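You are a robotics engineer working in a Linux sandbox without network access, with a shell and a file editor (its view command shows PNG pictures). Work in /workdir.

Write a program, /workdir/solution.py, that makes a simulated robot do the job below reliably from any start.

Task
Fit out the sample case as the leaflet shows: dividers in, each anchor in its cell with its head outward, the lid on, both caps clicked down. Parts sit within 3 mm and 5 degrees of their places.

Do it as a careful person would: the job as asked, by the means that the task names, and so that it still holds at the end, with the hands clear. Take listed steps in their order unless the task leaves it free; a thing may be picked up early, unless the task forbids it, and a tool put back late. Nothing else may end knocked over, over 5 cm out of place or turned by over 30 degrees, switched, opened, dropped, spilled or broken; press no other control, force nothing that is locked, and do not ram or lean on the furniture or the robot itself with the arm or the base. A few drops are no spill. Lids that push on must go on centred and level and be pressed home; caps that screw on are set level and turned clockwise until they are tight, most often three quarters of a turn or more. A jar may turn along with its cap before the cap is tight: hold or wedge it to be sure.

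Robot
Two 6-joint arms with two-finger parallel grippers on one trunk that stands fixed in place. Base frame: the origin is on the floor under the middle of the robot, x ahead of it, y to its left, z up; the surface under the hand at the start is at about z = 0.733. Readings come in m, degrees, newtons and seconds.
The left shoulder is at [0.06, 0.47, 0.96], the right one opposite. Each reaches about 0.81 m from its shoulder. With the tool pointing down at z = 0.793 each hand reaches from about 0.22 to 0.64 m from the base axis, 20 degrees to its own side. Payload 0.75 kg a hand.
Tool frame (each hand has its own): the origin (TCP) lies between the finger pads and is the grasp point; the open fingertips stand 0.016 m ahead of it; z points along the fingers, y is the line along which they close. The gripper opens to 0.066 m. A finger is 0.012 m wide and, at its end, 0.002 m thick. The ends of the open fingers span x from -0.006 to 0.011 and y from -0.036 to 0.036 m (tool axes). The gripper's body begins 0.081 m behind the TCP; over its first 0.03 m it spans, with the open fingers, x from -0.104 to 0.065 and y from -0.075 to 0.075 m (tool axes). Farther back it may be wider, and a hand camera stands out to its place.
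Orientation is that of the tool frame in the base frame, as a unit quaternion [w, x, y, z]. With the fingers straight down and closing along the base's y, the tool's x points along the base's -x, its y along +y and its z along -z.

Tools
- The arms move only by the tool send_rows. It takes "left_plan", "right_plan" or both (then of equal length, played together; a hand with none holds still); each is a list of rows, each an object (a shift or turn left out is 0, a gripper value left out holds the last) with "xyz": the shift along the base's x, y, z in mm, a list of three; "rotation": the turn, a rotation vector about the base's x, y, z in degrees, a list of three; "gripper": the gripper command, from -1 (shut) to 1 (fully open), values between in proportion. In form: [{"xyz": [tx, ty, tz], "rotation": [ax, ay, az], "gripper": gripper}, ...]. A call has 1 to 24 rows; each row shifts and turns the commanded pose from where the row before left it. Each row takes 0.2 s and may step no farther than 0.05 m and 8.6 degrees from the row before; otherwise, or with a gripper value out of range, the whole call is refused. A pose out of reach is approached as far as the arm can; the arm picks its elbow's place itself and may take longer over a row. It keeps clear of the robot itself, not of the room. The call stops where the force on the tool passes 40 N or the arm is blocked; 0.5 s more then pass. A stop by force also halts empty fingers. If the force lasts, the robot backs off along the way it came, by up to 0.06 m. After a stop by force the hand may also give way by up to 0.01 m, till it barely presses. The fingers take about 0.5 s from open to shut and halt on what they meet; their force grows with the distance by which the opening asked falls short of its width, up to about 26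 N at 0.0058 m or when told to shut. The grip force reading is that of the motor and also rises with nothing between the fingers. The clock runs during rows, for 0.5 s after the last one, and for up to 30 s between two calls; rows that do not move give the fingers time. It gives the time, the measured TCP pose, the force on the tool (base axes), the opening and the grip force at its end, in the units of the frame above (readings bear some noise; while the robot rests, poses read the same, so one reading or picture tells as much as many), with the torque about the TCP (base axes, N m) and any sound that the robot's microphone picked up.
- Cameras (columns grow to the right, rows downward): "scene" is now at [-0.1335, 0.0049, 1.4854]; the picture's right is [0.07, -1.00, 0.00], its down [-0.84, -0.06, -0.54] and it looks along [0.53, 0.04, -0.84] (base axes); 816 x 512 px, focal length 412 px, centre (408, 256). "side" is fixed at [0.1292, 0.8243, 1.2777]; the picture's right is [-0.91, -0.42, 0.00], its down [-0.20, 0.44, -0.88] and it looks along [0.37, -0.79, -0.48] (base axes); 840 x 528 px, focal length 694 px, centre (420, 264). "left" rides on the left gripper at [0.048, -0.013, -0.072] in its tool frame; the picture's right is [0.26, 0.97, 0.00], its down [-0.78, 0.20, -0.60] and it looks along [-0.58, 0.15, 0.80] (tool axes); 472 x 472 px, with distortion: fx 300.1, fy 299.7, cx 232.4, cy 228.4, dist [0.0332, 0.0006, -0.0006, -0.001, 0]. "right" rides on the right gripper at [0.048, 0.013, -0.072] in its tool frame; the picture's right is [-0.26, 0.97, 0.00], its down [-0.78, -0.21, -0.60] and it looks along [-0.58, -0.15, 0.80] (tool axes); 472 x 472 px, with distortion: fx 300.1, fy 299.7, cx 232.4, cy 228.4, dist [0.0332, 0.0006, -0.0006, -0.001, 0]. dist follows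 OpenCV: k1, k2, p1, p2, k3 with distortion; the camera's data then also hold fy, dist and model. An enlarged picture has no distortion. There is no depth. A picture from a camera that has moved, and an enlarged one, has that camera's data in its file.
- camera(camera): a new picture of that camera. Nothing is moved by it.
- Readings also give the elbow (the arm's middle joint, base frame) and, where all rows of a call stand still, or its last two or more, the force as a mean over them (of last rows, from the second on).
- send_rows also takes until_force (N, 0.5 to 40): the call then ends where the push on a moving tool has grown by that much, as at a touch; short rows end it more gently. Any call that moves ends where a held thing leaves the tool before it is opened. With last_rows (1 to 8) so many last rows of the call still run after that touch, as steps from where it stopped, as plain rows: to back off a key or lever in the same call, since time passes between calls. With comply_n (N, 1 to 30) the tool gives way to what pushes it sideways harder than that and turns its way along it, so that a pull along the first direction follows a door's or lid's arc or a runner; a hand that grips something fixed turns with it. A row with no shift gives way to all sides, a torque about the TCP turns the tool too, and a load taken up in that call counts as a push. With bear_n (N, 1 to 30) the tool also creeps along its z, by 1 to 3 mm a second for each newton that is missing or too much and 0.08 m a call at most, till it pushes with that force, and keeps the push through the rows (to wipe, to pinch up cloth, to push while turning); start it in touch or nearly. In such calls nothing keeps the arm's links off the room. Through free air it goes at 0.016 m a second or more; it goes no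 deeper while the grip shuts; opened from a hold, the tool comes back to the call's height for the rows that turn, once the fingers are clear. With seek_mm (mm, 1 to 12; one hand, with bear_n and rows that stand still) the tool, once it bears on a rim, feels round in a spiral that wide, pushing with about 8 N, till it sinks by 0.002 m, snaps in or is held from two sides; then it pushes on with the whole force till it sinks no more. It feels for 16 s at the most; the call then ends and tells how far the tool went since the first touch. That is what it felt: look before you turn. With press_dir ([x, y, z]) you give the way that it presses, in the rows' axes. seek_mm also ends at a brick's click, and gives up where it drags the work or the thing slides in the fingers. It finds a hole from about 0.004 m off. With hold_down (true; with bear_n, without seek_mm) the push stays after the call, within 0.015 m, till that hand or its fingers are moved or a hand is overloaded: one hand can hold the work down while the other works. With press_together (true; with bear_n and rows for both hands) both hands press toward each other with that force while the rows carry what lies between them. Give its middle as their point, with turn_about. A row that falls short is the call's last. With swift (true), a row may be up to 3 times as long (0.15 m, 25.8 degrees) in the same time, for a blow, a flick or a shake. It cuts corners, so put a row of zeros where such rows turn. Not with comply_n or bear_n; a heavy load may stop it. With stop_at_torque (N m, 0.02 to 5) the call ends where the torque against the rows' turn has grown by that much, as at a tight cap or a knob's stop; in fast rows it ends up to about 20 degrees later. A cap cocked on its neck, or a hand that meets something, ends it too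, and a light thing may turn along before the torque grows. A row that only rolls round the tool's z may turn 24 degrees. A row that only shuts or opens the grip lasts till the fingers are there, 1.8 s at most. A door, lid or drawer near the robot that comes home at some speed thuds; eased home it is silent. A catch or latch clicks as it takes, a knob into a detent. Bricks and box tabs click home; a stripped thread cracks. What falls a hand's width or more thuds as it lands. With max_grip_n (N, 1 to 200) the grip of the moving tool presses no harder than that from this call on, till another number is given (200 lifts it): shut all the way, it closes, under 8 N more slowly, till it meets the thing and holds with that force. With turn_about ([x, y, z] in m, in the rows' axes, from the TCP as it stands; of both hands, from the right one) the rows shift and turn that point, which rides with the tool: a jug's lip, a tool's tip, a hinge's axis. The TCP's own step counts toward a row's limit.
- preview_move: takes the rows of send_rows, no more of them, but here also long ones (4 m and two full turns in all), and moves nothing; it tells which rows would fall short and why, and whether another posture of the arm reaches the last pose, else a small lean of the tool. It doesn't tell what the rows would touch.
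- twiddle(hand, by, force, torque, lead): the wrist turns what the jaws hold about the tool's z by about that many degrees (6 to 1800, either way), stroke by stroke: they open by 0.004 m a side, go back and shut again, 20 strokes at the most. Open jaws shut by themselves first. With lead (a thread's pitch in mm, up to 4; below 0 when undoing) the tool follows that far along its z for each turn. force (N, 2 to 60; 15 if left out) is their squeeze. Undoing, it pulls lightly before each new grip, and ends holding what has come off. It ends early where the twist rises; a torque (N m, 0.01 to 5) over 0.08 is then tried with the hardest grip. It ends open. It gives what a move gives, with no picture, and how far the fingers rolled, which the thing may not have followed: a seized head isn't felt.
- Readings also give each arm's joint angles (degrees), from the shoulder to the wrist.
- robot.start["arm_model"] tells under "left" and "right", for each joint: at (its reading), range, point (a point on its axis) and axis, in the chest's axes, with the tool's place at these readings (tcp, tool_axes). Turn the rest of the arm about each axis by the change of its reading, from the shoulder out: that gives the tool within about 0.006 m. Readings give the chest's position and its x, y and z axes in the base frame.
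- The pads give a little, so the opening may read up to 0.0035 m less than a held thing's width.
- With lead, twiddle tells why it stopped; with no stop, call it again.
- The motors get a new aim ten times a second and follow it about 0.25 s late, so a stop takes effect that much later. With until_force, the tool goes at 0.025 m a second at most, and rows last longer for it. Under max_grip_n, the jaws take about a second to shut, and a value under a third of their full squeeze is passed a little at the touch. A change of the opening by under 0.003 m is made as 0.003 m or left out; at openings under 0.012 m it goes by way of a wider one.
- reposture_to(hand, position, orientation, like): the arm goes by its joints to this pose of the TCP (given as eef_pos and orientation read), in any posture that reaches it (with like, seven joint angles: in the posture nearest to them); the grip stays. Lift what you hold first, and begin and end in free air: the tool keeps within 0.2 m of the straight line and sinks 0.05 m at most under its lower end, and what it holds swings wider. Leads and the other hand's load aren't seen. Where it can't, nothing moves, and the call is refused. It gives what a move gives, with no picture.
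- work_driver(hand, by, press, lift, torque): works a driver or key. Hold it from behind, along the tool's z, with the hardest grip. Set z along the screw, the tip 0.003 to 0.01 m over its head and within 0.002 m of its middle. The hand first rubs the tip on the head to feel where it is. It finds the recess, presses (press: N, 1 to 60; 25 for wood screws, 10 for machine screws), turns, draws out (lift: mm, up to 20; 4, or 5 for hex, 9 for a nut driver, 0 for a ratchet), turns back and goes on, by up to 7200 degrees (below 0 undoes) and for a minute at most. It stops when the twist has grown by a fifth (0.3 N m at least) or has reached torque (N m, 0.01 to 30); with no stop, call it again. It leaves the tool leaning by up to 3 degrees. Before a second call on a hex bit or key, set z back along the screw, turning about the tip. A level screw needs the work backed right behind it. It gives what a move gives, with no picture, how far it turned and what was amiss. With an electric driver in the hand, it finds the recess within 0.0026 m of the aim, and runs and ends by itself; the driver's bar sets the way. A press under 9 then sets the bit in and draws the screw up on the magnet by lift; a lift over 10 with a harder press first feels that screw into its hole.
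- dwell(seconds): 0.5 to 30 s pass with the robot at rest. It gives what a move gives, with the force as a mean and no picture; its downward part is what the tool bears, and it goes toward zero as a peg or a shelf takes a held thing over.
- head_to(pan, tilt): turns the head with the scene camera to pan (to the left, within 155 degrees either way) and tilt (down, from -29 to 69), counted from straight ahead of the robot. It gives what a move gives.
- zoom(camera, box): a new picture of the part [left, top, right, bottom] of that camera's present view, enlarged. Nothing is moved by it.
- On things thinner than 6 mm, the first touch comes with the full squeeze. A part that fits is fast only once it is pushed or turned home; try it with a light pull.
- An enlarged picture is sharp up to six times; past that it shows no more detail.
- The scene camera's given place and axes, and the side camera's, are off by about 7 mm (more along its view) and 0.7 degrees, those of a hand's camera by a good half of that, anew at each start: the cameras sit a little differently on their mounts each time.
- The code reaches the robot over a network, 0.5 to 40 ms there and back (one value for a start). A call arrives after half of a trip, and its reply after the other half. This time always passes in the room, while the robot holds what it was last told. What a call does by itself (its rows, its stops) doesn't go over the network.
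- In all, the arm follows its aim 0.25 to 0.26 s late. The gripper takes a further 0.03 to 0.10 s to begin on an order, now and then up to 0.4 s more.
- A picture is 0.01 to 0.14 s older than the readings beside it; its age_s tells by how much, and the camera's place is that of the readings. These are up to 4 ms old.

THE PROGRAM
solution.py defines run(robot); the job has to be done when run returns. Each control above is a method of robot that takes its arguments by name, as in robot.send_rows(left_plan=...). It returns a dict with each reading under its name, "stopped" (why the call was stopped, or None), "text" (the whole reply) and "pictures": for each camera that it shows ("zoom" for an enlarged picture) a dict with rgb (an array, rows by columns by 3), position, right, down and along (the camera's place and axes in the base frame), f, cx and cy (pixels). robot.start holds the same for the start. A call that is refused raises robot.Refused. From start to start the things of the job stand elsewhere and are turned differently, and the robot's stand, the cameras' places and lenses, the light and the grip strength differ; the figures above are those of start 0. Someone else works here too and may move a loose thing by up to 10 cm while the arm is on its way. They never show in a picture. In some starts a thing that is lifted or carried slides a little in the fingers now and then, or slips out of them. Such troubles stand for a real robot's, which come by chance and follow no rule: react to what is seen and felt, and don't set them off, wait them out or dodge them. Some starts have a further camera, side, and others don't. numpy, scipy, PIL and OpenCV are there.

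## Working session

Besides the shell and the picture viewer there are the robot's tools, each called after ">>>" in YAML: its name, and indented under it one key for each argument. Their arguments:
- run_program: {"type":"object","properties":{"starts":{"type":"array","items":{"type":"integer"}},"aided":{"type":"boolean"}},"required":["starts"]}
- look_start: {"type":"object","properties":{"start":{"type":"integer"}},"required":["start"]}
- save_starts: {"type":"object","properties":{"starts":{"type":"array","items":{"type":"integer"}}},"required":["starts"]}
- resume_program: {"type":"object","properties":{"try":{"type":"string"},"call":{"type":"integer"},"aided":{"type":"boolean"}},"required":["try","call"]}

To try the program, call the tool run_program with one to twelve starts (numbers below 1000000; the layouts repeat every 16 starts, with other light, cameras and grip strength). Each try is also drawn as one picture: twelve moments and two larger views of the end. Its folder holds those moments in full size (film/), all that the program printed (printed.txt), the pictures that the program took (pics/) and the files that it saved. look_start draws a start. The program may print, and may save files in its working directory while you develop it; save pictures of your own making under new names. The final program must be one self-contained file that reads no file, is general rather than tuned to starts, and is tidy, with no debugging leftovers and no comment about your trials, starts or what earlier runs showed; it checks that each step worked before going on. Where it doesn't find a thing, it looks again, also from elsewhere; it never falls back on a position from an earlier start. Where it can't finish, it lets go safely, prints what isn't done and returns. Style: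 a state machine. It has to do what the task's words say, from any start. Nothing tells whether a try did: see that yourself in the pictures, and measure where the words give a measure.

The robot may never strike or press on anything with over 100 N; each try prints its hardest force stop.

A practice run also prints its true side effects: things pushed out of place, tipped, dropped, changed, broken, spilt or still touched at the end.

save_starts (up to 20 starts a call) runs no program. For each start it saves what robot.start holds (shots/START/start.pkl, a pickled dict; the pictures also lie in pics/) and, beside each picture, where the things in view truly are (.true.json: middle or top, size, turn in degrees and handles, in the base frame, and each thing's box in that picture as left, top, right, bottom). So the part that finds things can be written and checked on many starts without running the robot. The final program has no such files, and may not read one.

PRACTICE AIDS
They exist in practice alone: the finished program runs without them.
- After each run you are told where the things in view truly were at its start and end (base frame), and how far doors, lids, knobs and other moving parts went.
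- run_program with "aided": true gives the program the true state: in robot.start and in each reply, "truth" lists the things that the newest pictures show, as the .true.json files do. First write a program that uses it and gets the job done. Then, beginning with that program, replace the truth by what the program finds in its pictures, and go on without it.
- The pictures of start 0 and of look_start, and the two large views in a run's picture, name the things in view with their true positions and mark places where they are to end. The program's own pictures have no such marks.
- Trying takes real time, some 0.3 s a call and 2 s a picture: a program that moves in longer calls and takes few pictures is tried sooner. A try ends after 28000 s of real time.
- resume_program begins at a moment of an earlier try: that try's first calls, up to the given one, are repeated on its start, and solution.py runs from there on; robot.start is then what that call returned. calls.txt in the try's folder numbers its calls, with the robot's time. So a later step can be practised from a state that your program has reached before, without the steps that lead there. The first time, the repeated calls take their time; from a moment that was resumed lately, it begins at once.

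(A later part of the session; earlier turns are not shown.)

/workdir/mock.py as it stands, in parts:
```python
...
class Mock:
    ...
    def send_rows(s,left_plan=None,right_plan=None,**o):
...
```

View /workdir/runs/070_start340/film.png

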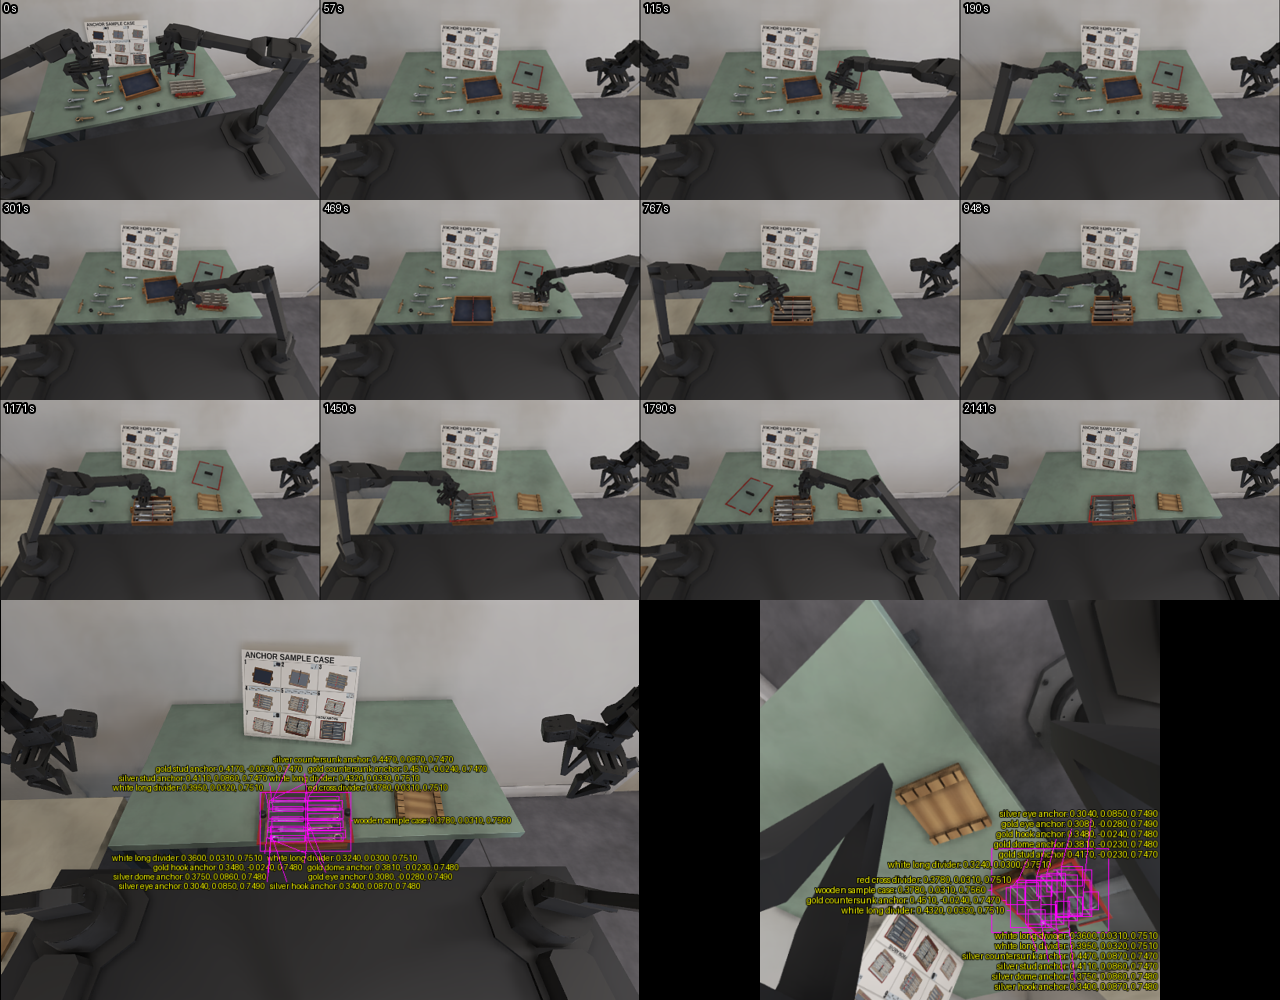

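View /workdir/runs/070_start351/film.png

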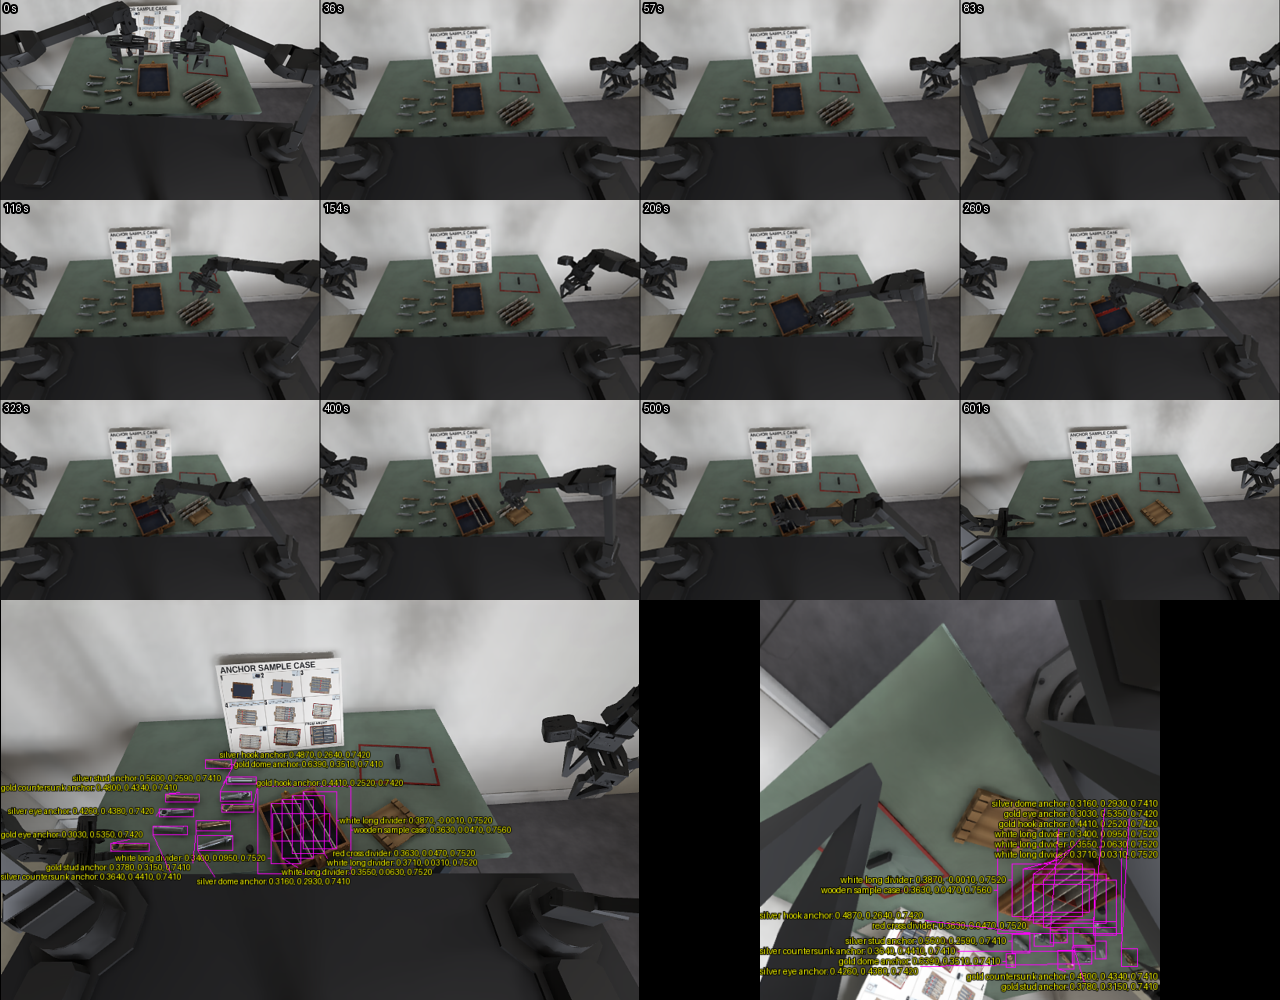

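View /workdir/runs/070_start341/film.png

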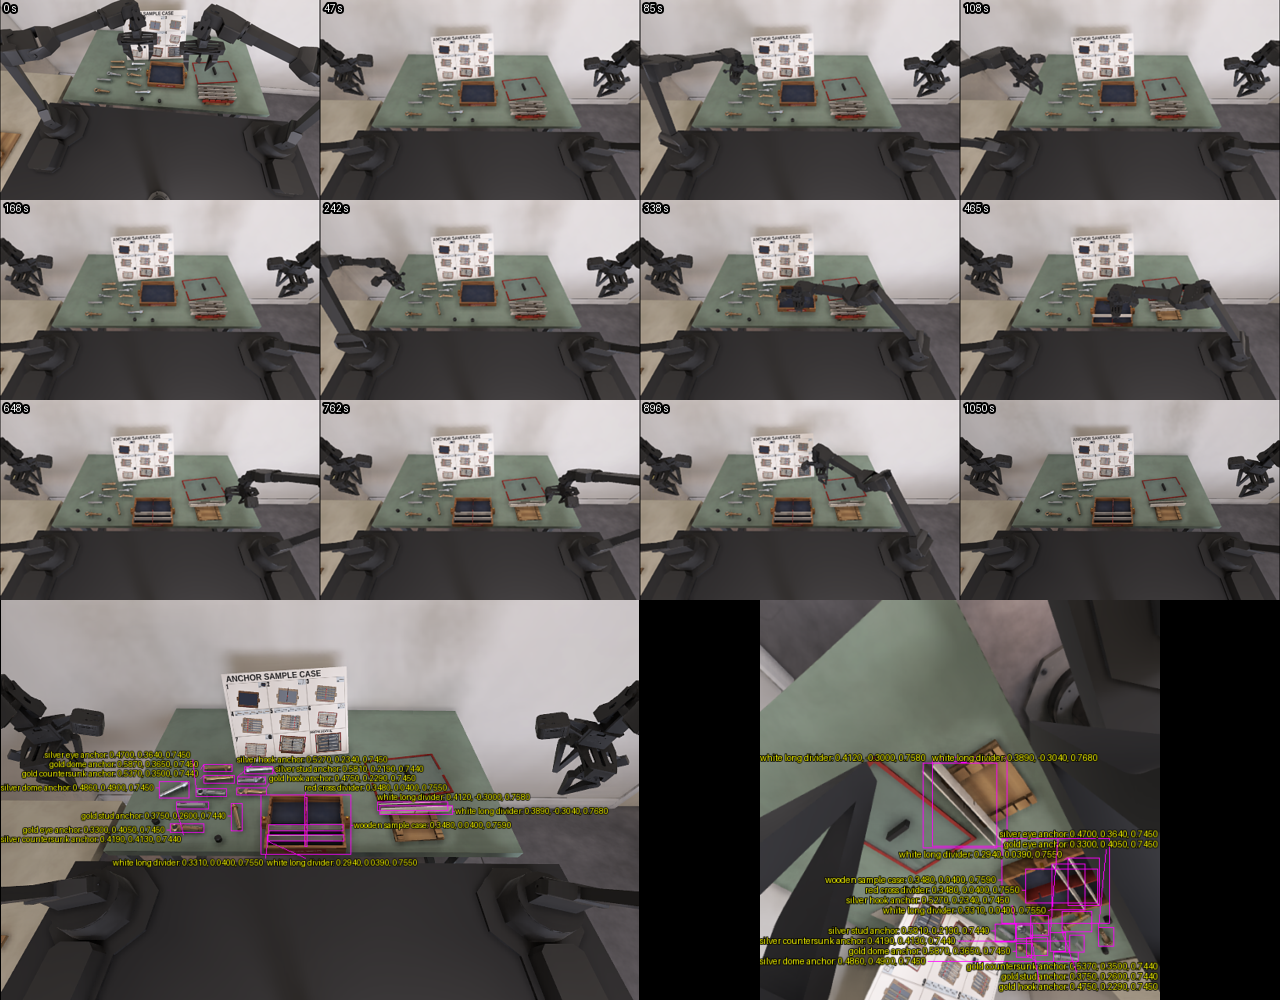

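```bash
cd /workdir && tail -50 runs/070_start351/calls.txt | tr '\n' ';' | cut -c1-2500; echo; cat mkres.py; cat tmp/x1.py; cat dev.py
```

```text
401 543.0 s zoom;402 543.1 s zoom;403 545.9 s send_rows;404 545.9 s zoom;405 545.9 s zoom;406 548.5 s send_rows;407 549.4 s send_rows;408 551.3 s send_rows;409 551.3 s zoom;410 551.4 s zoom;411 558.7 s send_rows;412 564.1 s send_rows;413 567.4 s send_rows;414 567.4 s zoom;415 567.5 s zoom;416 569.9 s send_rows;417 569.9 s zoom;418 570.0 s zoom;419 572.7 s send_rows;420 572.7 s zoom;421 572.7 s zoom;422 574.6 s send_rows;423 576.6 s send_rows;424 578.5 s send_rows;425 580.8 s send_rows;426 580.9 s zoom;427 580.9 s zoom;428 583.6 s send_rows;429 583.6 s zoom;430 583.7 s zoom;431 586.1 s send_rows;432 587.3 s send_rows;433 588.6 s send_rows;434 589.3 s send_rows;435 590.1 s send_rows;436 590.8 s send_rows;437 591.5 s send_rows;438 592.3 s send_rows;439 593.0 s send_rows;440 593.7 s send_rows;441 594.5 s send_rows;442 595.2 s send_rows;443 595.9 s send_rows;444 596.7 s send_rows;445 597.4 s send_rows;446 598.1 s send_rows;447 598.9 s send_rows;448 599.6 s send_rows;449 600.3 s send_rows;450 601.1 s send_rows;

"""mkres.py RUN_startN call -> tmp/res.py with begin(rb), which restores the job as it was at that call (needs a snap there)"""
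import pickle,sys,base64,zlib
log=pickle.load(open(f'runs/{sys.argv[1]}/log.pkl','rb')); i=int(sys.argv[2])
S=log[i][2]['snap'][-1]; st={k:log[0][2][k] for k in ('arm_model','chest position','chest axes','pictures')}
open('tmp/res.py','w').write('''
import base64,zlib
_S,_ST=_pk.loads(zlib.decompress(base64.b64decode(%r)))
def begin(rb):
    rb.start=dict(rb.start,**_ST); rb.start['pictures']={c:dict(p,rgb=np.zeros(p['shape'])) for c,p in _ST['pictures'].items()}; rb.log[0]=('start',{},rb.strip(rb.start))
    Job(rb); F=frames_of(B)
    for n,(pose,par,found,tint) in _S['frames'].items():
        F[n].pose,F[n].parent=pose,F.get(par)
        if found is not None: F[n].found=found
        if tint is not None: F[n].last_tint=F[n].first_tint=tint
    for a in B.arms:
        c=a.calibration; c.errors,c.covariance,a.correction,h=_S['arms'][a.side]; a.calibrated=True; c.chain=c.given.adjusted(c.errors); a.update()
        for p in hand_poses(a,CALIBRATION_VIEWS+SEARCH_VIEWS)+[a.park_pose()]:
            q=c.chain.solve(p); c.sightings.append((q,c.chain.forward(q)[0],np.linalg.inv(np.diag(c.NOISE**2))))
    B.table=_S['table']; B.levelled=B.label_seen=True
'''%base64.b64encode(zlib.compress(pickle.dumps((S,st)))))
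def main(rb):
    begin(rb)
    J.checked={a:a.off_centre() for a in B.anchors}
    J.get_ready=J.survey
    J.run()

# ------------------------------------------------------------------------------- development only
import pickle as _pk, time as _time, traceback as _tb, sys as _sys
np.set_printoptions(precision=2, suppress=True, linewidth=220)
U = spread(1, 1, 1, 1, 1, 1)
class Log:
    def __init__(s, robot):
        s.r = robot; s.log = [('start', {}, s.strip(robot.start))]; s.start = robot.start; s.Refused = robot.Refused; s.last = robot.start; s.tag = ''; s.truth = {}; s.note(robot.start)
    def note(s, r):
        T = r.get('truth') or []
        for t in T:
            if 'white' not in t['name']: s.truth[t['name']] = t
        s.whites = [t for t in T if 'white' in t['name']] or getattr(s, 'whites', [])
    def strip(s, r):
        o = {k: v for k, v in r.items() if k != 'pictures'}
        o['pictures'] = {c: {**{k: v for k, v in p.items() if k != 'rgb'}, 'shape': p['rgb'].shape} for c, p in r.get('pictures', {}).items()}
        return o
    def __getattr__(s, n):
        def f(**k):
            t = _time.time()
            r = getattr(s.r, n)(**k)
            o = s.strip(r); o['wall'] = _time.time() - t; o['tag'] = s.tag
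            s.log.append((n, k, o))
            if 'left_eef_pos' in r: s.last = r
            if r.get('pictures'): s.note(r)
            for l in r['text'].split('\n'):
                if 'sound' in l.lower() or 'heard' in l.lower(): say('   SOUND', l)
            if r.get('stopped'): say('   STOPPED', r['stopped'])
            return r
        return f
    def save(s): _pk.dump(s.log, open('log.pkl', 'wb'))
def say(*a): print('%4d %4.0f' % (len(RB.log) - 1, RB.last['time']), *a)
def overlay(fit, name):
    ims = []
    for view in dict.fromkeys(o.view for o in fit.outlines):
        im = np.uint8(np.clip(view.rgb[..., ::-1] * 1.25, 0, 255)).copy()
        for o in fit.outlines:
            if o.view is view:
                for p, m in zip(view.project(apply(o.body.world(), o.points)), o.misfit):
                    cv2.circle(im, (int(p[0] * 8), int(p[1] * 8)), 6, (0, 255, 0) if abs(m) < 1.5 else (255, 0, 255), -1, cv2.LINE_AA, 3)
        ims.append(cv2.copyMakeBorder(im, 0, 512 - len(im), 0, 0, cv2.BORDER_CONSTANT))
    if ims: cv2.imwrite('o%04d%s.jpg' % (len(RB.log) - 1, name), np.hstack(ims), [cv2.IMWRITE_JPEG_QUALITY, 80])
def tpose(t): return shift(*np.array(t['centre']) * 1000) @ turn(z=t['yaw'] * DEG)
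def hook(cls, name, after=None, before=None):
    real = getattr(cls, name)
    def f(self, *a, **k):
        if before: before(self, *a, **k)
        r = real(self, *a, **k)
        if after: after(self, r, *a, **k)
        return r
    setattr(cls, name, f)
def compare(bench):
    if not RB.truth: return
    P = [(a, RB.truth[a.name]) for a in bench.anchors if a.found and a.name in RB.truth]
    A = np.array([a.world()[:2, 3] for a, t in P]) @ [1, 1j]; B = np.array([t['centre'][:2] for a, t in P]) @ [1000, 1000j]
    r = np.sum((A - A.mean()) * np.conj(B - B.mean())); r /= abs(r)
    say('vs truth: mm', np.abs(A - A.mean() - (B - B.mean()) * r).round(1), 'deg', np.array([wrap(yaw_of(a.world()) - np.angle(r) - t['yaw'] * DEG) / DEG for a, t in P]).round(0))
_real_run = globals().get('run')
def run(robot):
    global RB
    RB = Log(robot); t = _time.time(); c = _time.process_time()
    try: (globals().get('main') or _real_run)(RB)
    except Exception: print('CRASH'); _tb.print_exc(file=_sys.stdout)
    say('END wall %.0f cpu %.0f' % (_time.time() - t, _time.process_time() - c))
    RB.save(); print('\n' * 3 + ' ' * 2500)
def frames_of(b):
    F = {p.name: p for p in b.parts}; F['scene'] = b.camera; F['platform'] = b.platform
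    for a in b.arms: F.update({a.side + k: getattr(a, k) for k in ('hand', 'forearm', 'camera', 'grip')}); F.update({a.side + 'f%d' % i: f for i, f in enumerate(a.fingers)})
    return F
def snap(b, *what):
    F = frames_of(b); N = {id(f): n for n, f in F.items()}
    RB.log[-1][2].setdefault('snap', []).append(dict(what=what, frames={n: (f.pose, N.get(id(f.parent)), getattr(f, 'found', None), getattr(f, "last_tint", None)) for n, f in F.items()},
        arms={a.side: (a.calibration.errors, a.calibration.covariance, a.correction, N.get(id(a.held))) for a in b.arms}, table=b.table))
hook(Bench, 'look', before=lambda s, arm, part=None, *a, **k: snap(s, 'look', arm.side, part and part.name, a, k))
```

```bash
cd /workdir && cat > solution.py <<'E'
def run(robot):
    print(robot.start['text'])
    for rows in ([{"xyz":[0,0,8]}],[{"xyz":[0,0,30]},{"xyz":[0,0,30]}],[{"xyz":[10,0,8]}],[{"xyz":[0,0,8],"rotation":[0,0,8]}],[{"xyz":[0,0,8],"rotation":[0,0,-8]}]):
        print(rows, robot.preview_move(left_plan=rows)['text'])
    print(robot.send_rows(left_plan=[{"xyz":[0,0,8]},{"xyz":[0,0,8]},{"xyz":[0,0,8]},{}])['text'])
E
cat src/50_chain.py
```

```text
# ----------------------------------------------------------------------------------------- kinematics

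JOINTS = [0, 1, 3, 4, 5, 6]
JOINT_MARGINS = np.array([10, 2, 10, 10, 10, 10])  # degrees to keep from the ends of their ranges
MAX_JOINT_ANGLE = 172 * DEG
WRIST_BEHIND = 200.0


def downward(yaw, lean=0.0):
    """The hand's axes, fingers down and camera toward yaw. A positive lean takes the wrist away from that side."""
    return turn(z=yaw) @ turn(x=np.pi) @ turn(y=lean)


def wrist_of(pose):
    return pose[:3, 3] - WRIST_BEHIND * pose[:3, 2]


class Chain:
    """The six joints of an arm, in the base frame."""

    def __init__(self, start, side):
        model = start["arm_model"][side]
        chest = pose_of(np.array(start["chest position"]) * 1000, np.array(start["chest axes"]).T)
        self.at = np.array(model["at"])[JOINTS] * DEG
        self.limits = np.array(model["range"])[JOINTS] * DEG
        self.points = apply(chest, np.array(model["point"])[JOINTS] * 1000)
        self.axes = np.array([unit(chest[:3, :3] @ model["axis"][j]) for j in JOINTS])
        axes = Rotation.from_matrix(chest[:3, :3] @ np.array(model["tool_axes"]).T).as_matrix()
        self.tool = pose_of(apply(chest, np.array(model["tcp"]) * 1000), axes)

    @property
    def shoulder(self):
        return self.points[1]

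    def adjusted(self, errors):
        """The chain in the table's frame, given the errors of its joints' zeros, its base and its tool."""
        base, other = moved(np.eye(4), errors[6:12]) @ shift(z=-USUAL_TABLE_HEIGHT), copy.copy(self)
        other.at = self.at - errors[:6]
        other.points, other.axes = apply(base, self.points), self.axes @ base[:3, :3].T
        other.tool = base @ self.tool @ shift(*errors[12:])
        return other

    def forward(self, joints):
        """The tool's pose, and its shift and turn per radian of each joint."""
        pose, points, axes = np.eye(4), [], []
        for point, axis, angle in zip(self.points, self.axes, joints - self.at):
            points.append(apply(pose, point))
            axes.append(pose[:3, :3] @ axis)
            swing = rotation(axis * angle)
            pose = pose @ pose_of(point - swing @ point, swing)
        pose = pose @ self.tool
        return pose, np.hstack([np.cross(axes, pose[:3, 3] - points), axes]).T

    def stretch(self, pose):
        """How far the wrist is from the shoulder."""
        return norm(wrist_of(pose) - self.shoulder)

    def solve(self, goal):
        """The joint angles, with the elbow up and the wrist bent down, that come nearest to a pose."""
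        joints = np.array([0, 20, 90, 0, 0, 0]) * DEG
        swing = bearing(wrist_of(goal) - self.shoulder) - bearing(wrist_of(self.tool) - self.shoulder)
        joints[0] = self.at[0] + self.axes[0, 2] * wrap(swing)
        for _ in range(12):
            pose, rates = self.forward(joints)
            miss = wrist_of(goal) - wrist_of(pose)
            if norm(miss) < 1:
                break
            wrist_rates = rates[:3, :3] - WRIST_BEHIND * np.cross(rates[3:, :3].T, pose[:3, 2]).T
            joints[:3] += np.clip(np.linalg.solve(wrist_rates, miss), -0.5, 0.5)
            joints[2] = max(joints[2], 5 * DEG)
        pose, rates = self.forward(joints)
        roll, bend = rates[3:, 3], rates[3:, 4]
        wrist = np.column_stack([roll, bend, np.cross(roll, bend)])
        joints[3:] = Rotation.from_matrix(wrist.T @ goal[:3, :3] @ pose[:3, :3].T @ wrist).as_euler("XYX")
        return self.refine(goal, joints)

    def refine(self, goal, joints):
        for _ in range(2):
            pose, rates = self.forward(joints)
            joints = joints + np.clip(np.linalg.solve(rates, difference(goal, pose)), -0.1, 0.1)
        return joints

    def strain(self, pose):
        """0 for a pose that the arm takes with ease, 1 at the bounds of what it should be asked."""
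        if self.stretch(pose) > 601:
            return 1 + (self.stretch(pose) - 590) / 30
        joints = self.solve(pose)
        room = np.minimum(joints - self.limits[:, 0], self.limits[:, 1] - joints) / DEG
        return max(0.0, (self.stretch(pose) - 520) / 70, 1 + (JOINT_MARGINS - room).max() / 12,
                   (74 - joints[2] / DEG) / 40, (abs(joints[3]) / DEG - 65) / 20, (28 - joints[4] / DEG) / 14)


class Calibration:
    """Learns an arm's true chain from the poses in which its hand was seen."""

    PRIOR = np.r_[np.array([1, 1.1, 1.2, 2, 1.8, 2.8]) * DEG, spread(10, 10, 8, 0.2, 0.2, 0.7), 2, 1, 1]
    NOISE = spread(1.2, 1.2, 1.2, 0.25, 0.25, 0.25)

    def __init__(self, chain):
        self.given, self.sightings = chain, []
        self.errors, self.covariance = np.zeros(15), np.diag(self.PRIOR ** 2)
        self.chain = chain.adjusted(self.errors)

    def predict(self, joints):
        """The hand's pose, and its shift and turn per unit of each error."""
        pose, rates = self.chain.forward(joints)
        base = np.eye(6)
        base[:3, 3:] = np.cross(np.eye(3), pose[:3, 3]).T
        return pose, np.hstack([rates, base, np.vstack([pose[:3, :3], np.zeros((3, 3))])])

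    def doubt(self, joints):
        """The covariance of the predicted pose."""
        rates = self.predict(joints)[1]
        return rates @ self.covariance @ rates.T + np.diag(self.NOISE ** 2)

    def learn(self, joints, pose, covariance):
        self.sightings = [s for s in self.sightings if norm(s[0] - joints) > 8 * DEG][-50:]
        self.sightings.append((joints, pose, np.linalg.inv(covariance + np.diag(self.NOISE ** 2))))
        for _ in range(3):
            matrix, vector = np.diag(1 / self.PRIOR ** 2), -self.errors / self.PRIOR ** 2
            for at, seen, weight in self.sightings:
                predicted, rates = self.predict(at)
                miss = difference(seen, predicted)
                weight = weight / np.sqrt(1 + miss @ weight @ miss / 16)
                matrix, vector = matrix + rates.T @ weight @ rates, vector + rates.T @ weight @ miss
            self.covariance = np.linalg.inv(matrix)
            self.errors = self.errors + self.covariance @ vector
            self.chain = self.given.adjusted(self.errors)
```

>>> resume_program:
  try: "070_start351"
  call: 433
  aided: true

```text
start 351: the program ran to its end; ended at 590 s after 6 calls; force stops 0; side effects: none; picture: runs/071_start351/film.png
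truly, at the start (base frame, m): wooden sample case middle [0.478, 0.074, 0.756], turned 5.0 degrees; red cross divider middle [0.339, -0.258, 0.755], turned -55.0 degrees; white long divider middle [0.36, -0.243, 0.755], turned -55.0 degrees; white long divider middle [0.382, -0.228, 0.755], turned -55.0 degrees; white long divider middle [0.403, -0.213, 0.755], turned -55.0 degrees; white long divider middle [0.424, -0.198, 0.755], turned -55.0 degrees; gold countersunk anchor middle [0.48, 0.434, 0.741], turned 88.0 degrees; gold stud anchor middle [0.378, 0.315, 0.741], turned 102.0 degrees; gold dome anchor middle [0.639, 0.351, 0.741], turned -108.0 degrees; gold hook anchor middle [0.441, 0.252, 0.742], turned 94.0 degrees; gold eye anchor middle [0.254, 0.412, 0.742], turned 94.0 degrees; silver countersunk anchor middle [0.364, 0.441, 0.741], turned -96.0 degrees; silver stud anchor middle [0.56, 0.259, 0.741], turned 93.0 degrees; silver dome anchor middle [0.316, 0.293, 0.741], turned -72.0 degrees; silver hook anchor middle [0.487, 0.264, 0.742], turned -84.0 degrees; silver eye anchor middle [0.426, 0.438, 0.742], turned 99.0 degrees
truly, at the end (base frame, m): wooden sample case middle [0.363, 0.047, 0.756], turned 25.0 degrees; red cross divider middle [0.363, 0.047, 0.752], turned -64.0 degrees; white long divider middle [0.387, -0.001, 0.752], turned 25.0 degrees; white long divider middle [0.371, 0.031, 0.752], turned 25.0 degrees; white long divider middle [0.355, 0.063, 0.752], turned 26.0 degrees; white long divider middle [0.34, 0.095, 0.752], turned 26.0 degrees; gold countersunk anchor middle [0.48, 0.434, 0.741], turned 88.0 degrees; gold stud anchor middle [0.378, 0.315, 0.741], turned 102.0 degrees; gold dome anchor middle [0.639, 0.351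, 0.741], turned -108.0 degrees; gold hook anchor middle [0.441, 0.252, 0.742], turned 94.0 degrees; gold eye anchor middle [0.303, 0.535, 0.742], turned 95.0 degrees; silver countersunk anchor middle [0.364, 0.441, 0.741], turned -96.0 degrees; silver stud anchor middle [0.56, 0.259, 0.741], turned 93.0 degrees; silver dome anchor middle [0.316, 0.293, 0.741], turned -72.0 degrees; silver hook anchor middle [0.487, 0.264, 0.742], turned -84.0 degrees; silver eye anchor middle [0.426, 0.438, 0.742], turned 99.0 degrees
time: 588.6
left_eef_pos: [0.2894, 0.5406, 0.7617]
left_orientation: [0.021, -0.603, 0.713, -0.357]
left_force: [3.9, 1.5, -8.4]
left_wrist_torque: [0.16, 0.05, 0.01]
left_finger_gap: 0.0262
left_finger_force: 0.0
left_joint angles: [-50.6, 24.6, 0.0, 148.2, 75.2, 43.3, -42.7]
left_elbow: [0.174, 0.6081, 1.2083]
left hand out of reach, approached as far as the arm can: row 4 (row 4: the arm would meet the robot's body; short by 0.009 m and 0.0 degrees)
right_eef_pos: [0.2884, -0.5265, 1.0304]
right_orientation: [-0.013, -0.606, 0.795, 0.002]
right_force: [-4.9, 3.5, -5.8]
right_wrist_torque: [-0.07, -0.05, -0.13]
right_finger_gap: 0.066
right_finger_force: 0.1
right_joint angles: [-13.0, -22.4, 0.0, 118.1, -1.0, 85.4, -87.6]
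right_elbow: [0.002, -0.4571, 1.2598]
left joints allow a turn about the tool's z of: [130.0, -10.0]
chest position: [0.0, 0.0001, 0.9599]
chest axes: [[1.0, 0.0, 0.0], [0.0, 1.0, 0.0], [0.0, 0.0, 1.0]]
head pan, tilt: [0.0, 52.1]
[{'xyz': [0, 0, 8]}] every row is in reach
[{'xyz': [0, 0, 30]}, {'xyz': [0, 0, 30]}] every row is in reach
[{'xyz': [10, 0, 8]}] every row is in reach
[{'xyz': [0, 0, 8], 'rotation': [0, 0, 8]}] left hand would fall short: row 1 (row 1: the arm would meet the robot's body; short by 0.008 m and 8.0 degrees; no clear posture reaches the last pose from here; it does with the tool turned by [-13.0, -2.0, -8.0] degrees about the base axes)
[{'xyz': [0, 0, 8], 'rotation': [0, 0, -8]}] every row is in reach
time: 590.0
left_eef_pos: [0.2891, 0.5405, 0.7839]
left_orientation: [0.021, -0.603, 0.713, -0.357]
left_force: [3.8, 2.4, -7.3]
left_wrist_torque: [0.23, 0.03, 0.02]
left_finger_gap: 0.0262
left_finger_force: 0.1
left_joint angles: [-50.6, 18.5, 0.0, 149.1, 70.0, 44.9, -35.6]
left_elbow: [0.1559, 0.587, 1.226]
right_eef_pos: [0.2884, -0.5265, 1.0304]
right_orientation: [-0.013, -0.606, 0.795, 0.002]
right_force: [-4.0, 2.8, -4.5]
right_wrist_torque: [-0.09, -0.09, -0.13]
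right_finger_gap: 0.066
right_finger_force: 0.1
right_joint angles: [-13.0, -22.4, 0.0, 118.1, -1.0, 85.4, -87.6]
right_elbow: [0.002, -0.4571, 1.2598]
left joints allow a turn about the tool's z of: [140.0, -20.0]
chest position: [0.0, 0.0001, 0.9599]
chest axes: [[1.0, 0.0, 0.0], [0.0, 1.0, 0.0], [0.0, 0.0, 1.0]]
head pan, tilt: [0.0, 52.1]
```

```bash
cd /workdir && ./build.sh final && cat src/85_plans.py; grep -n -i "platform" src/*.py
```

```text
# ---------------------------------------------------------------------------------------------- plans

Plan = collections.namedtuple("Plan", "arm part grasp target final")
Plan.__doc__ = "Which arm takes which part how, and its target: a seat in the case if final, else a pose on the table."

MAX_STRAIN = 1.13
LEEWAY = 6  # degrees by which a part, once it is held, may be rolled further than was allowed on taking it
SWING = 25 * DEG  # how far a part may turn between the fingers on its way


class Planner:
    """Chooses grasps, places and ways that the arms can manage without touching anything else."""

    def __init__(self, bench):
        self.bench, self.arms = bench, bench.arms
        self.palm = palm_shape().wireframe(14)
        self.fingers = {k: finger_shape(k, BLACK).wireframe(4) for k in (-1, 1)}
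        self.failures = collections.Counter()

    @contextlib.contextmanager
    def trying(self, plan):
        """Notes if a grasp meets with a setback, so that others get their turn."""
        try:
            yield
        except Setback:
            self.failures[plan.arm, plan.part, plan.grasp.pose.tobytes()] += 1
            raise

    def free_arms(self):
        return [arm for arm in self.arms if not arm.held]

    def hand_points(self, gap):
        return np.vstack([self.palm] + [points + [0, k * gap / 2, 0] for k, points in self.fingers.items()])

    def remoteness(self, points):
        """The level distances of points from the nearer shoulder."""
        return np.min([np.linalg.norm(points[..., :2] - arm.chain.shoulder[:2], axis=-1) for arm in self.arms], axis=0)

    def clearance(self, points, ignore=(), limit=20.0):
        """How near the points come to the things on the table and to the robot's platform."""
        return min((body.shape.distance(apply(inverse(body.world()), points), limit)
                    for body in self.bench.scenery() + [self.bench.platform] if body not in ignore), default=limit)

    def effort(self, arm, pose, gap, ignore):
        """What speaks against holding the hand so: strain and lack of room."""
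        strain = arm.chain.strain(pose)
        if strain > MAX_STRAIN:
            return np.inf
        points, platform = apply(pose, self.hand_points(gap)), self.bench.platform
        room = min(self.clearance(points, [*ignore, platform]), points[:len(self.palm), 2].min(),
                   platform.shape.distance(apply(arm.as_read(pose), self.palm), 20))
        return strain ** 2 + 12 * max(0, strain - 1.04) + 3 * max(0, 1 - room / 8) ** 2 if room > 0 else np.inf

    def picks(self, part, grasps, count=100, ignore=()):
        """The cheapest ways to get at a part, each as its cost, the arm and the grasp."""
        for arm in self.arms:
            if arm.held is part:
                return [(0, arm, arm.plan.grasp._replace(pose=inverse(part.stance()) @ arm.hand.pose))]
        picks = []
        for grasp, arm in itertools.product(sorted(grasps, key=lambda grasp: grasp.cost), self.free_arms()):
            if len(picks) == count and grasp.cost > picks[-1][0]:
                break
            cost = (grasp.cost + self.failures[arm, part, grasp.pose.tobytes()] / 2
                    + self.effort(arm, part.hand_at(grasp), grasp.gap, [part, *ignore]))
            if cost < np.inf:
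                picks = sorted(picks + [(cost, arm, grasp)], key=first)[:count]
        return picks

    def plans(self, part, targets, final):
        """Yields the ways to take a part to targets, given as (handicap, pose), the easiest first.

        The poses are seats in the case if final, else they are counted from the table.
        """
        picks = self.picks(part, part.grasps(final), 100 if final else 16)
        options = sorted(((cost + handicap, arm, grasp, target) for cost, arm, grasp in picks
                          for handicap, target in targets), key=first)
        ready = []
        for cost, arm, grasp, target in options:
            while ready and ready[0][0] <= cost:
                yield ready.pop(0)[1]
            take = part.hand_at(grasp)
            put = part.hand_for(raised(self.bench.case.world() @ target, 24) if final else target, take, final)
            cost += self.effort(arm, put, grasp.width if final else grasp.gap, [part])
            cost += 0.03 * norm(difference(put, take)[3:])
            if cost < np.inf and (not final or part.suits(take, LEEWAY)):
                ready = sorted(ready + [(cost, Plan(arm, part, grasp, target, final))], key=first)
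        yield from (plan for _, plan in ready)

    def seats_for(self, part, case_pose):
        """The free seats for a part. Of two loose caps, each gets the pin on its side."""
        seats = self.bench.free_seats(part)
        if isinstance(part, Cap) and all(cap.found for cap in self.bench.caps):
            side = part.middle()[1] - np.mean([cap.middle()[1] for cap in self.bench.caps])
            return [max(seats, key=lambda seat: side * (case_pose @ seat)[1, 3])]
        return seats

    def seat_plan(self, part, seats=None):
        seats = seats or self.seats_for(part, self.bench.case.pose)
        targets = [(0, seat @ symmetry) for seat in seats for symmetry in part.symmetries]
        return next(self.plans(part, targets, True), None)

    def touch_plan(self, part, touches):
        """The best of the ways to put the fingertips on a part that is in its seat."""
        for _, arm, grasp in self.picks(part, touches):
            return Plan(arm, part, grasp, next(filter(part.sits_in, part.seats)), True)
        raise Setback(f"no hand reaches the {part.name}")

    def viewpoint(self):
        """An arm that is to look into the case, and the pose of its hand for that."""
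        case = self.bench.case
        for _, arm, grasp in self.picks(case, case.viewpoints(), 1):
            return arm, case.hand_at(grasp)
        raise Setback("no hand can look into the case")

    def free_places(self, part, keep_clear):
        """Poses on the table, with handicaps, in which a part is easy to take and off the patches to keep clear."""
        taken = np.float32(~self.bench.table)
        taken[:cells_of([225, 0])[0]] = 1
        for other in self.bench.found():
            if other is not part:
                paint(taken, other.corners(12 if other.shape.high[2] > 25 else 0), 1)
        for points in keep_clear:
            paint(taken, points, 1)
        room = cv2.distanceTransform(np.uint8(taken == 0), cv2.DIST_L2, 5) * GRID_STEP
        spots = np.array(list(itertools.product(range(260, 720, 10), range(-600, 601, 10))), float)
        stretch, way = self.remoteness(spots), np.linalg.norm(spots - part.middle()[:2], axis=1)
        places, (length, width) = [], part.shape.high[:2] - [0, 10]
        footprint = box(np.linspace(-length, length, 7), np.linspace(-width, width, 7), [0])
        for yaw in np.arange(-180, 180, 30) * DEG:
            heading = turn(z=yaw_of(part.world()) + yaw)
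            covered = spots[:, None] + apply(heading, footprint)[:, :2]
            free = np.minimum(room[cells_of(covered)].min(axis=1) + 10, room[cells_of(spots)])
            cost = way / 500 + np.maximum(0, 50 - free) / 15 + np.maximum(0, stretch - 490) / 60
            cost[(free < 30) | (way < 25) | (stretch > 700) | (stretch < 240)] = np.inf
            while cost.min() < np.inf:
                places.append((cost.min(), shift(*spots[cost.argmin()]) @ heading @ part.lies[0]))
                cost[np.linalg.norm(spots - spots[cost.argmin()], axis=1) < 55] = np.inf
        return places

    def aside_plan(self, part, case_poses, keep_clear=()):
        """A way to set a part down so that it can go on to one of its seats once the case is in its last pose.

        Failing that, it is a way to bring the part nearer, or to remove a neighbour that keeps the hands from it.
        A part that has swung too far between the fingers is set down aslant, so that the table levels it.
        """
        case, lid = self.bench.case, self.bench.lid
        if not self.picks(part, part.grasps(False), 1):
            neighbour, hand = self.hindrance(part, len(keep_clear))
            return self.aside_plan(neighbour, case_poses, [*keep_clear, hand])
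        swept = [apply(pose, patch(PIN_X + 20, CASE_Y + 20)) for pose in case_poses]
        places = self.free_places(part, [*keep_clear, *swept])
        if isinstance(part, Cap) and lid.seated() and not part.seated():
            places += [(1, lid.world() @ shift(x, y, LID_PANE) @ turn(z=yaw * DEG))
                       for x in (-40, 40) for y in (-50, 50) for yaw in range(0, 360, 30)]
        seats, fallback, dead_ends = self.seats_for(part, case_poses[-1]), None, []
        for plan in self.plans(part, places, False):
            if all(norm(difference(plan.target, other) / spread(150, 150, 30, 40, 40, 40)) > 1 for other in dead_ends):
                with part.imagined_at(plan.target), case.imagined_at(case_poses[-1]):
                    if self.seat_plan(part, seats):
                        return plan
                fallback = fallback or plan
                dead_ends += [plan.target @ symmetry for symmetry in part.symmetries]
        if not fallback and any(arm.held is part for arm in self.arms):
            aslant = [(cost, pose @ turn(y=k * SWING)) for cost, pose in places for k in (-1, 1)]
            fallback = next(self.plans(part, aslant, False), None)
        if not fallback:
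            raise Setback(f"there is no place for the {part.name}")
        return fallback

    def hindrance(self, part, depth):
        """The small part that lies most in the way of taking a part, and the points of the hand that would take it."""
        others = [other for other in self.bench.scenery()
                  if isinstance(other, (Anchor, Cap)) and other.parent is None and other is not part]
        picks = self.picks(part, part.grasps(False), 1, others)
        if not picks or depth > 2:
            raise Setback(f"no hand reaches the {part.name}")
        _, _, grasp = picks[0]
        hand = apply(part.world() @ grasp.pose, self.hand_points(grasp.gap))
        return min(others, key=lambda other: other.shape.distance(apply(inverse(other.world()), hand), 20)), hand

    def route(self, arm, goal):
        """Waypoints toward a goal: up, and across at the lowest height that is clear even if the load swings."""
        points, start = self.hand_points(arm.gap), arm.hand.pose
        for swing in (0, -SWING, SWING) if arm.held else ():
            points = np.vstack([points, apply(arm.grip.pose @ turn(y=swing) @ arm.held.pose, arm.held.bounds)])
        routes = []
        for height in (65, 90, 120, 160, 210):
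            up, over = (arm.within_reach(raised(pose, max(0, height - apply(pose, points)[:, 2].min())))
                        for pose in (start, goal))
            across = [*arm.level_stops(up, over), over] if arm.held else [over]
            poses = [arm.chain.forward(joints)[0] for joints in arm.path(across, 40, up)]
            routes.append((self.clearance(np.vstack([apply(pose, points) for pose in poses])), [up, *across]))
            if routes[-1][0] > 14:
                break
        return max(routes, key=first)[1]

    # Raking in what lies too far away

    def beyond_reach(self, part):
        """Whether a small part lies where no hand gets to it with a few mm to spare."""
        small = self.bench.anchors + self.bench.caps
        if part not in small or not part.found or self.remoteness(part.middle()) < 690:
            return False
        with part.imagined_at(shift(x=4) @ part.world()):
            return not self.picks(part, part.grasps(False), 1, small)

    def strokes(self, part, divider):
        """The ways, each given as poses, along which the end of a divider can sweep a part nearer, the best first."""
        strokes = []
        for heading, length, end in itertools.product(range(0, 360, 10), (50, 90), (-1, 1)):
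            frame = shift(*part.middle()[:2]) @ turn(z=heading * DEG)
            back = apply(inverse(frame), part.corners())[:, 1].min()
            way = [frame @ shift(end * (LONG_HALF - 26), back + y, 6) for y in np.linspace(-10, length, 5)]
            landing = shift(*frame[:3, 1] * length) @ part.world()
            gain = self.remoteness(part.middle()) - self.remoteness(landing[:3, 3])
            swept = np.vstack([apply(pose, divider.bounds) for pose in way] + [apply(landing, part.bounds)])
            if gain > 15 and self.clearance(swept, [part]) > 6:
                strokes.append((-gain, way))
        return [[pose @ symmetry for pose in way]
                for _, way in sorted(strokes, key=first) for symmetry in divider.symmetries]

    def rake_plan(self, part):
        """A way to borrow a long divider from its seat and the stroke with which it sweeps a part nearer, or None."""
        plans = [Plan(arm, divider, grasp, next(filter(divider.sits_in, divider.seats)), True)
                 for divider in self.bench.dividers[1:]
                 for _, arm, grasp in self.picks(divider, divider.grasps(True), 400)]
        for way in self.strokes(part, self.bench.dividers[1]):
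            for plan in sorted(plans, key=lambda plan: plan.grasp.cost):
                if all(self.effort(plan.arm, pose @ plan.grasp.pose, 3, [part]) < 1.5 for pose in way[::2]):
                    return plan, way
        return None

    # Moving the case

    def case_stretch(self, pose):
        """How far the arms must stretch, leaning the hands a little, to fill the case at a pose."""
        def stretch(part_middles, points, give):
            arm = min(self.arms, key=lambda arm: norm(arm.chain.shoulder - np.mean(part_middles, axis=0)))
            offsets = np.abs(apply(inverse(pose), arm.chain.shoulder) - points)[:, :2]
            return np.linalg.norm(np.maximum(offsets - give, 0), axis=1).max()

        bench = self.bench
        loose = [anchor for anchor in bench.anchors if not anchor.seated()]
        return max(stretch([anchor.middle() for anchor in loose], patch(55.5, 72), (55, 0)),
                   stretch([bench.rack.middle()], patch(0, 54), (55, 0)),
                   stretch([bench.rack.middle()], patch(0, 0), (0, 35)))

    def case_way(self):
        """The poses through which to slide the case into reach, and the small parts that lie in that way."""
        bench, start = self.bench, self.bench.case.world()
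        others = [part for part in bench.found() if bench.case not in part.lineage()]
        outlines = [apply(part.world(), part.bounds[part.bounds[:, 2] == part.shape.low[2]]) for part in others]
        points, firsts = np.vstack(outlines), np.cumsum([0] + [len(outline) for outline in outlines[:-1]])
        movable = np.array([isinstance(part, (Anchor, Cap)) and not self.beyond_reach(part) for part in others])

        def gaps(pose):
            return np.minimum.reduceat(Case.distances(apply(inverse(pose), points)), firsts)

        def cost_of(goal, margin=0):
            cells, feet = apply(goal, patch(55.5, 72)), apply(goal, patch(CASE_X - 30 - margin, CASE_Y - 35 - margin))
            if cells[:, 0].min() < 274 - margin or not bench.table[cells_of(feet)].all():
                return np.inf
            return max(self.case_stretch(goal), 545) + norm(difference(goal, start) / spread(40, 40, 40, 10, 10, 10))

        goals = [shift(x, y) @ turn(z=yaw_of(start) + yaw * DEG)
                 for x in range(345, 430, 8) for y in range(-80, 101, 10) for yaw in range(-90, 91, 10)]
        inertia = 8 if len(bench.group(bench.case)) == 1 else 20
        best, margins = (cost_of(start, 12) - inertia, [start], []), np.minimum(gaps(start) - 2, 12)
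        for cost, goal in sorted(((cost_of(goal), goal) for goal in goals), key=first):
            if cost >= best[0]:
                break
            for lag, swerve in ((1, 0), (2, 0), (0.6, 0), (1, -40), (1, 40)):
                way = [shift(y=swerve * np.sin(t * np.pi))
                       @ moved(start, difference(goal, start) * np.repeat([t, t ** lag], 3))
                       for t in np.linspace(0, 1, 11)]
                blocking = (np.min([gaps(pose) for pose in way], axis=0) < margins) | (gaps(goal) < 20)
                total = cost + 4 * blocking.sum() + abs(lag - 1) + abs(swerve) / 10
                if total < best[0] and not np.any(blocking & ~movable):
                    best = total, way, list(itertools.compress(others, blocking))
        return best[1:]

    def case_plan(self, way):
        """The hold on a wall of the case with which an arm gets farthest along a way, and that part of the way."""
        case, options = self.bench.case, []
        for arm, grasp in itertools.product(self.free_arms(), case.grasps(False)):
            count = next((i for i, pose in enumerate(way) if arm.chain.stretch(pose @ grasp.pose) > 595), len(way))
            if count > 2:
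                pull = unit((inverse(way[0]) @ way[count - 1] @ grasp.pose - grasp.pose)[:3, 3])
                lever = np.cross(grasp.pose[:3, 3], pull)
                options.append((grasp.cost + abs(lever[2]) / 80 + (len(way) - count) / 2, arm, grasp, count))
        best_cost, best = np.inf, None
        for cost, arm, grasp, count in sorted(options, key=first):
            for i in (0, count - 1, count // 2):
                if cost < best_cost:
                    with case.imagined_at(way[i]):
                        cost += self.effort(arm, way[i] @ grasp.pose, grasp.gap, [case]) / 2
            if cost < best_cost:
                best_cost, best = cost, Plan(arm, case, grasp, way[:count], False)
        if not best:
            raise Setback("no hand reaches the case")
        return best


src/20_models.py:208:def platform_shape():
src/80_bench.py:25:        self.platform = Body("platform", platform_shape(), inverse(given_pose(picture)), self.camera)
src/80_bench.py:44:        return self.found() + floor + [self.platform] + [body for arm in self.arms for body in arm.bodies]
src/85_plans.py:40:        """How near the points come to the things on the table and to the robot's platform."""
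src/85_plans.py:42:                    for body in self.bench.scenery() + [self.bench.platform] if body not in ignore), default=limit)
src/85_plans.py:49:        points, platform = apply(pose, self.hand_points(gap)), self.bench.platform
src/85_plans.py:50:        room = min(self.clearance(points, [*ignore, platform]), points[:len(self.palm), 2].min(),
src/85_plans.py:51:                   platform.shape.distance(apply(arm.as_read(pose), self.palm), 20))
```

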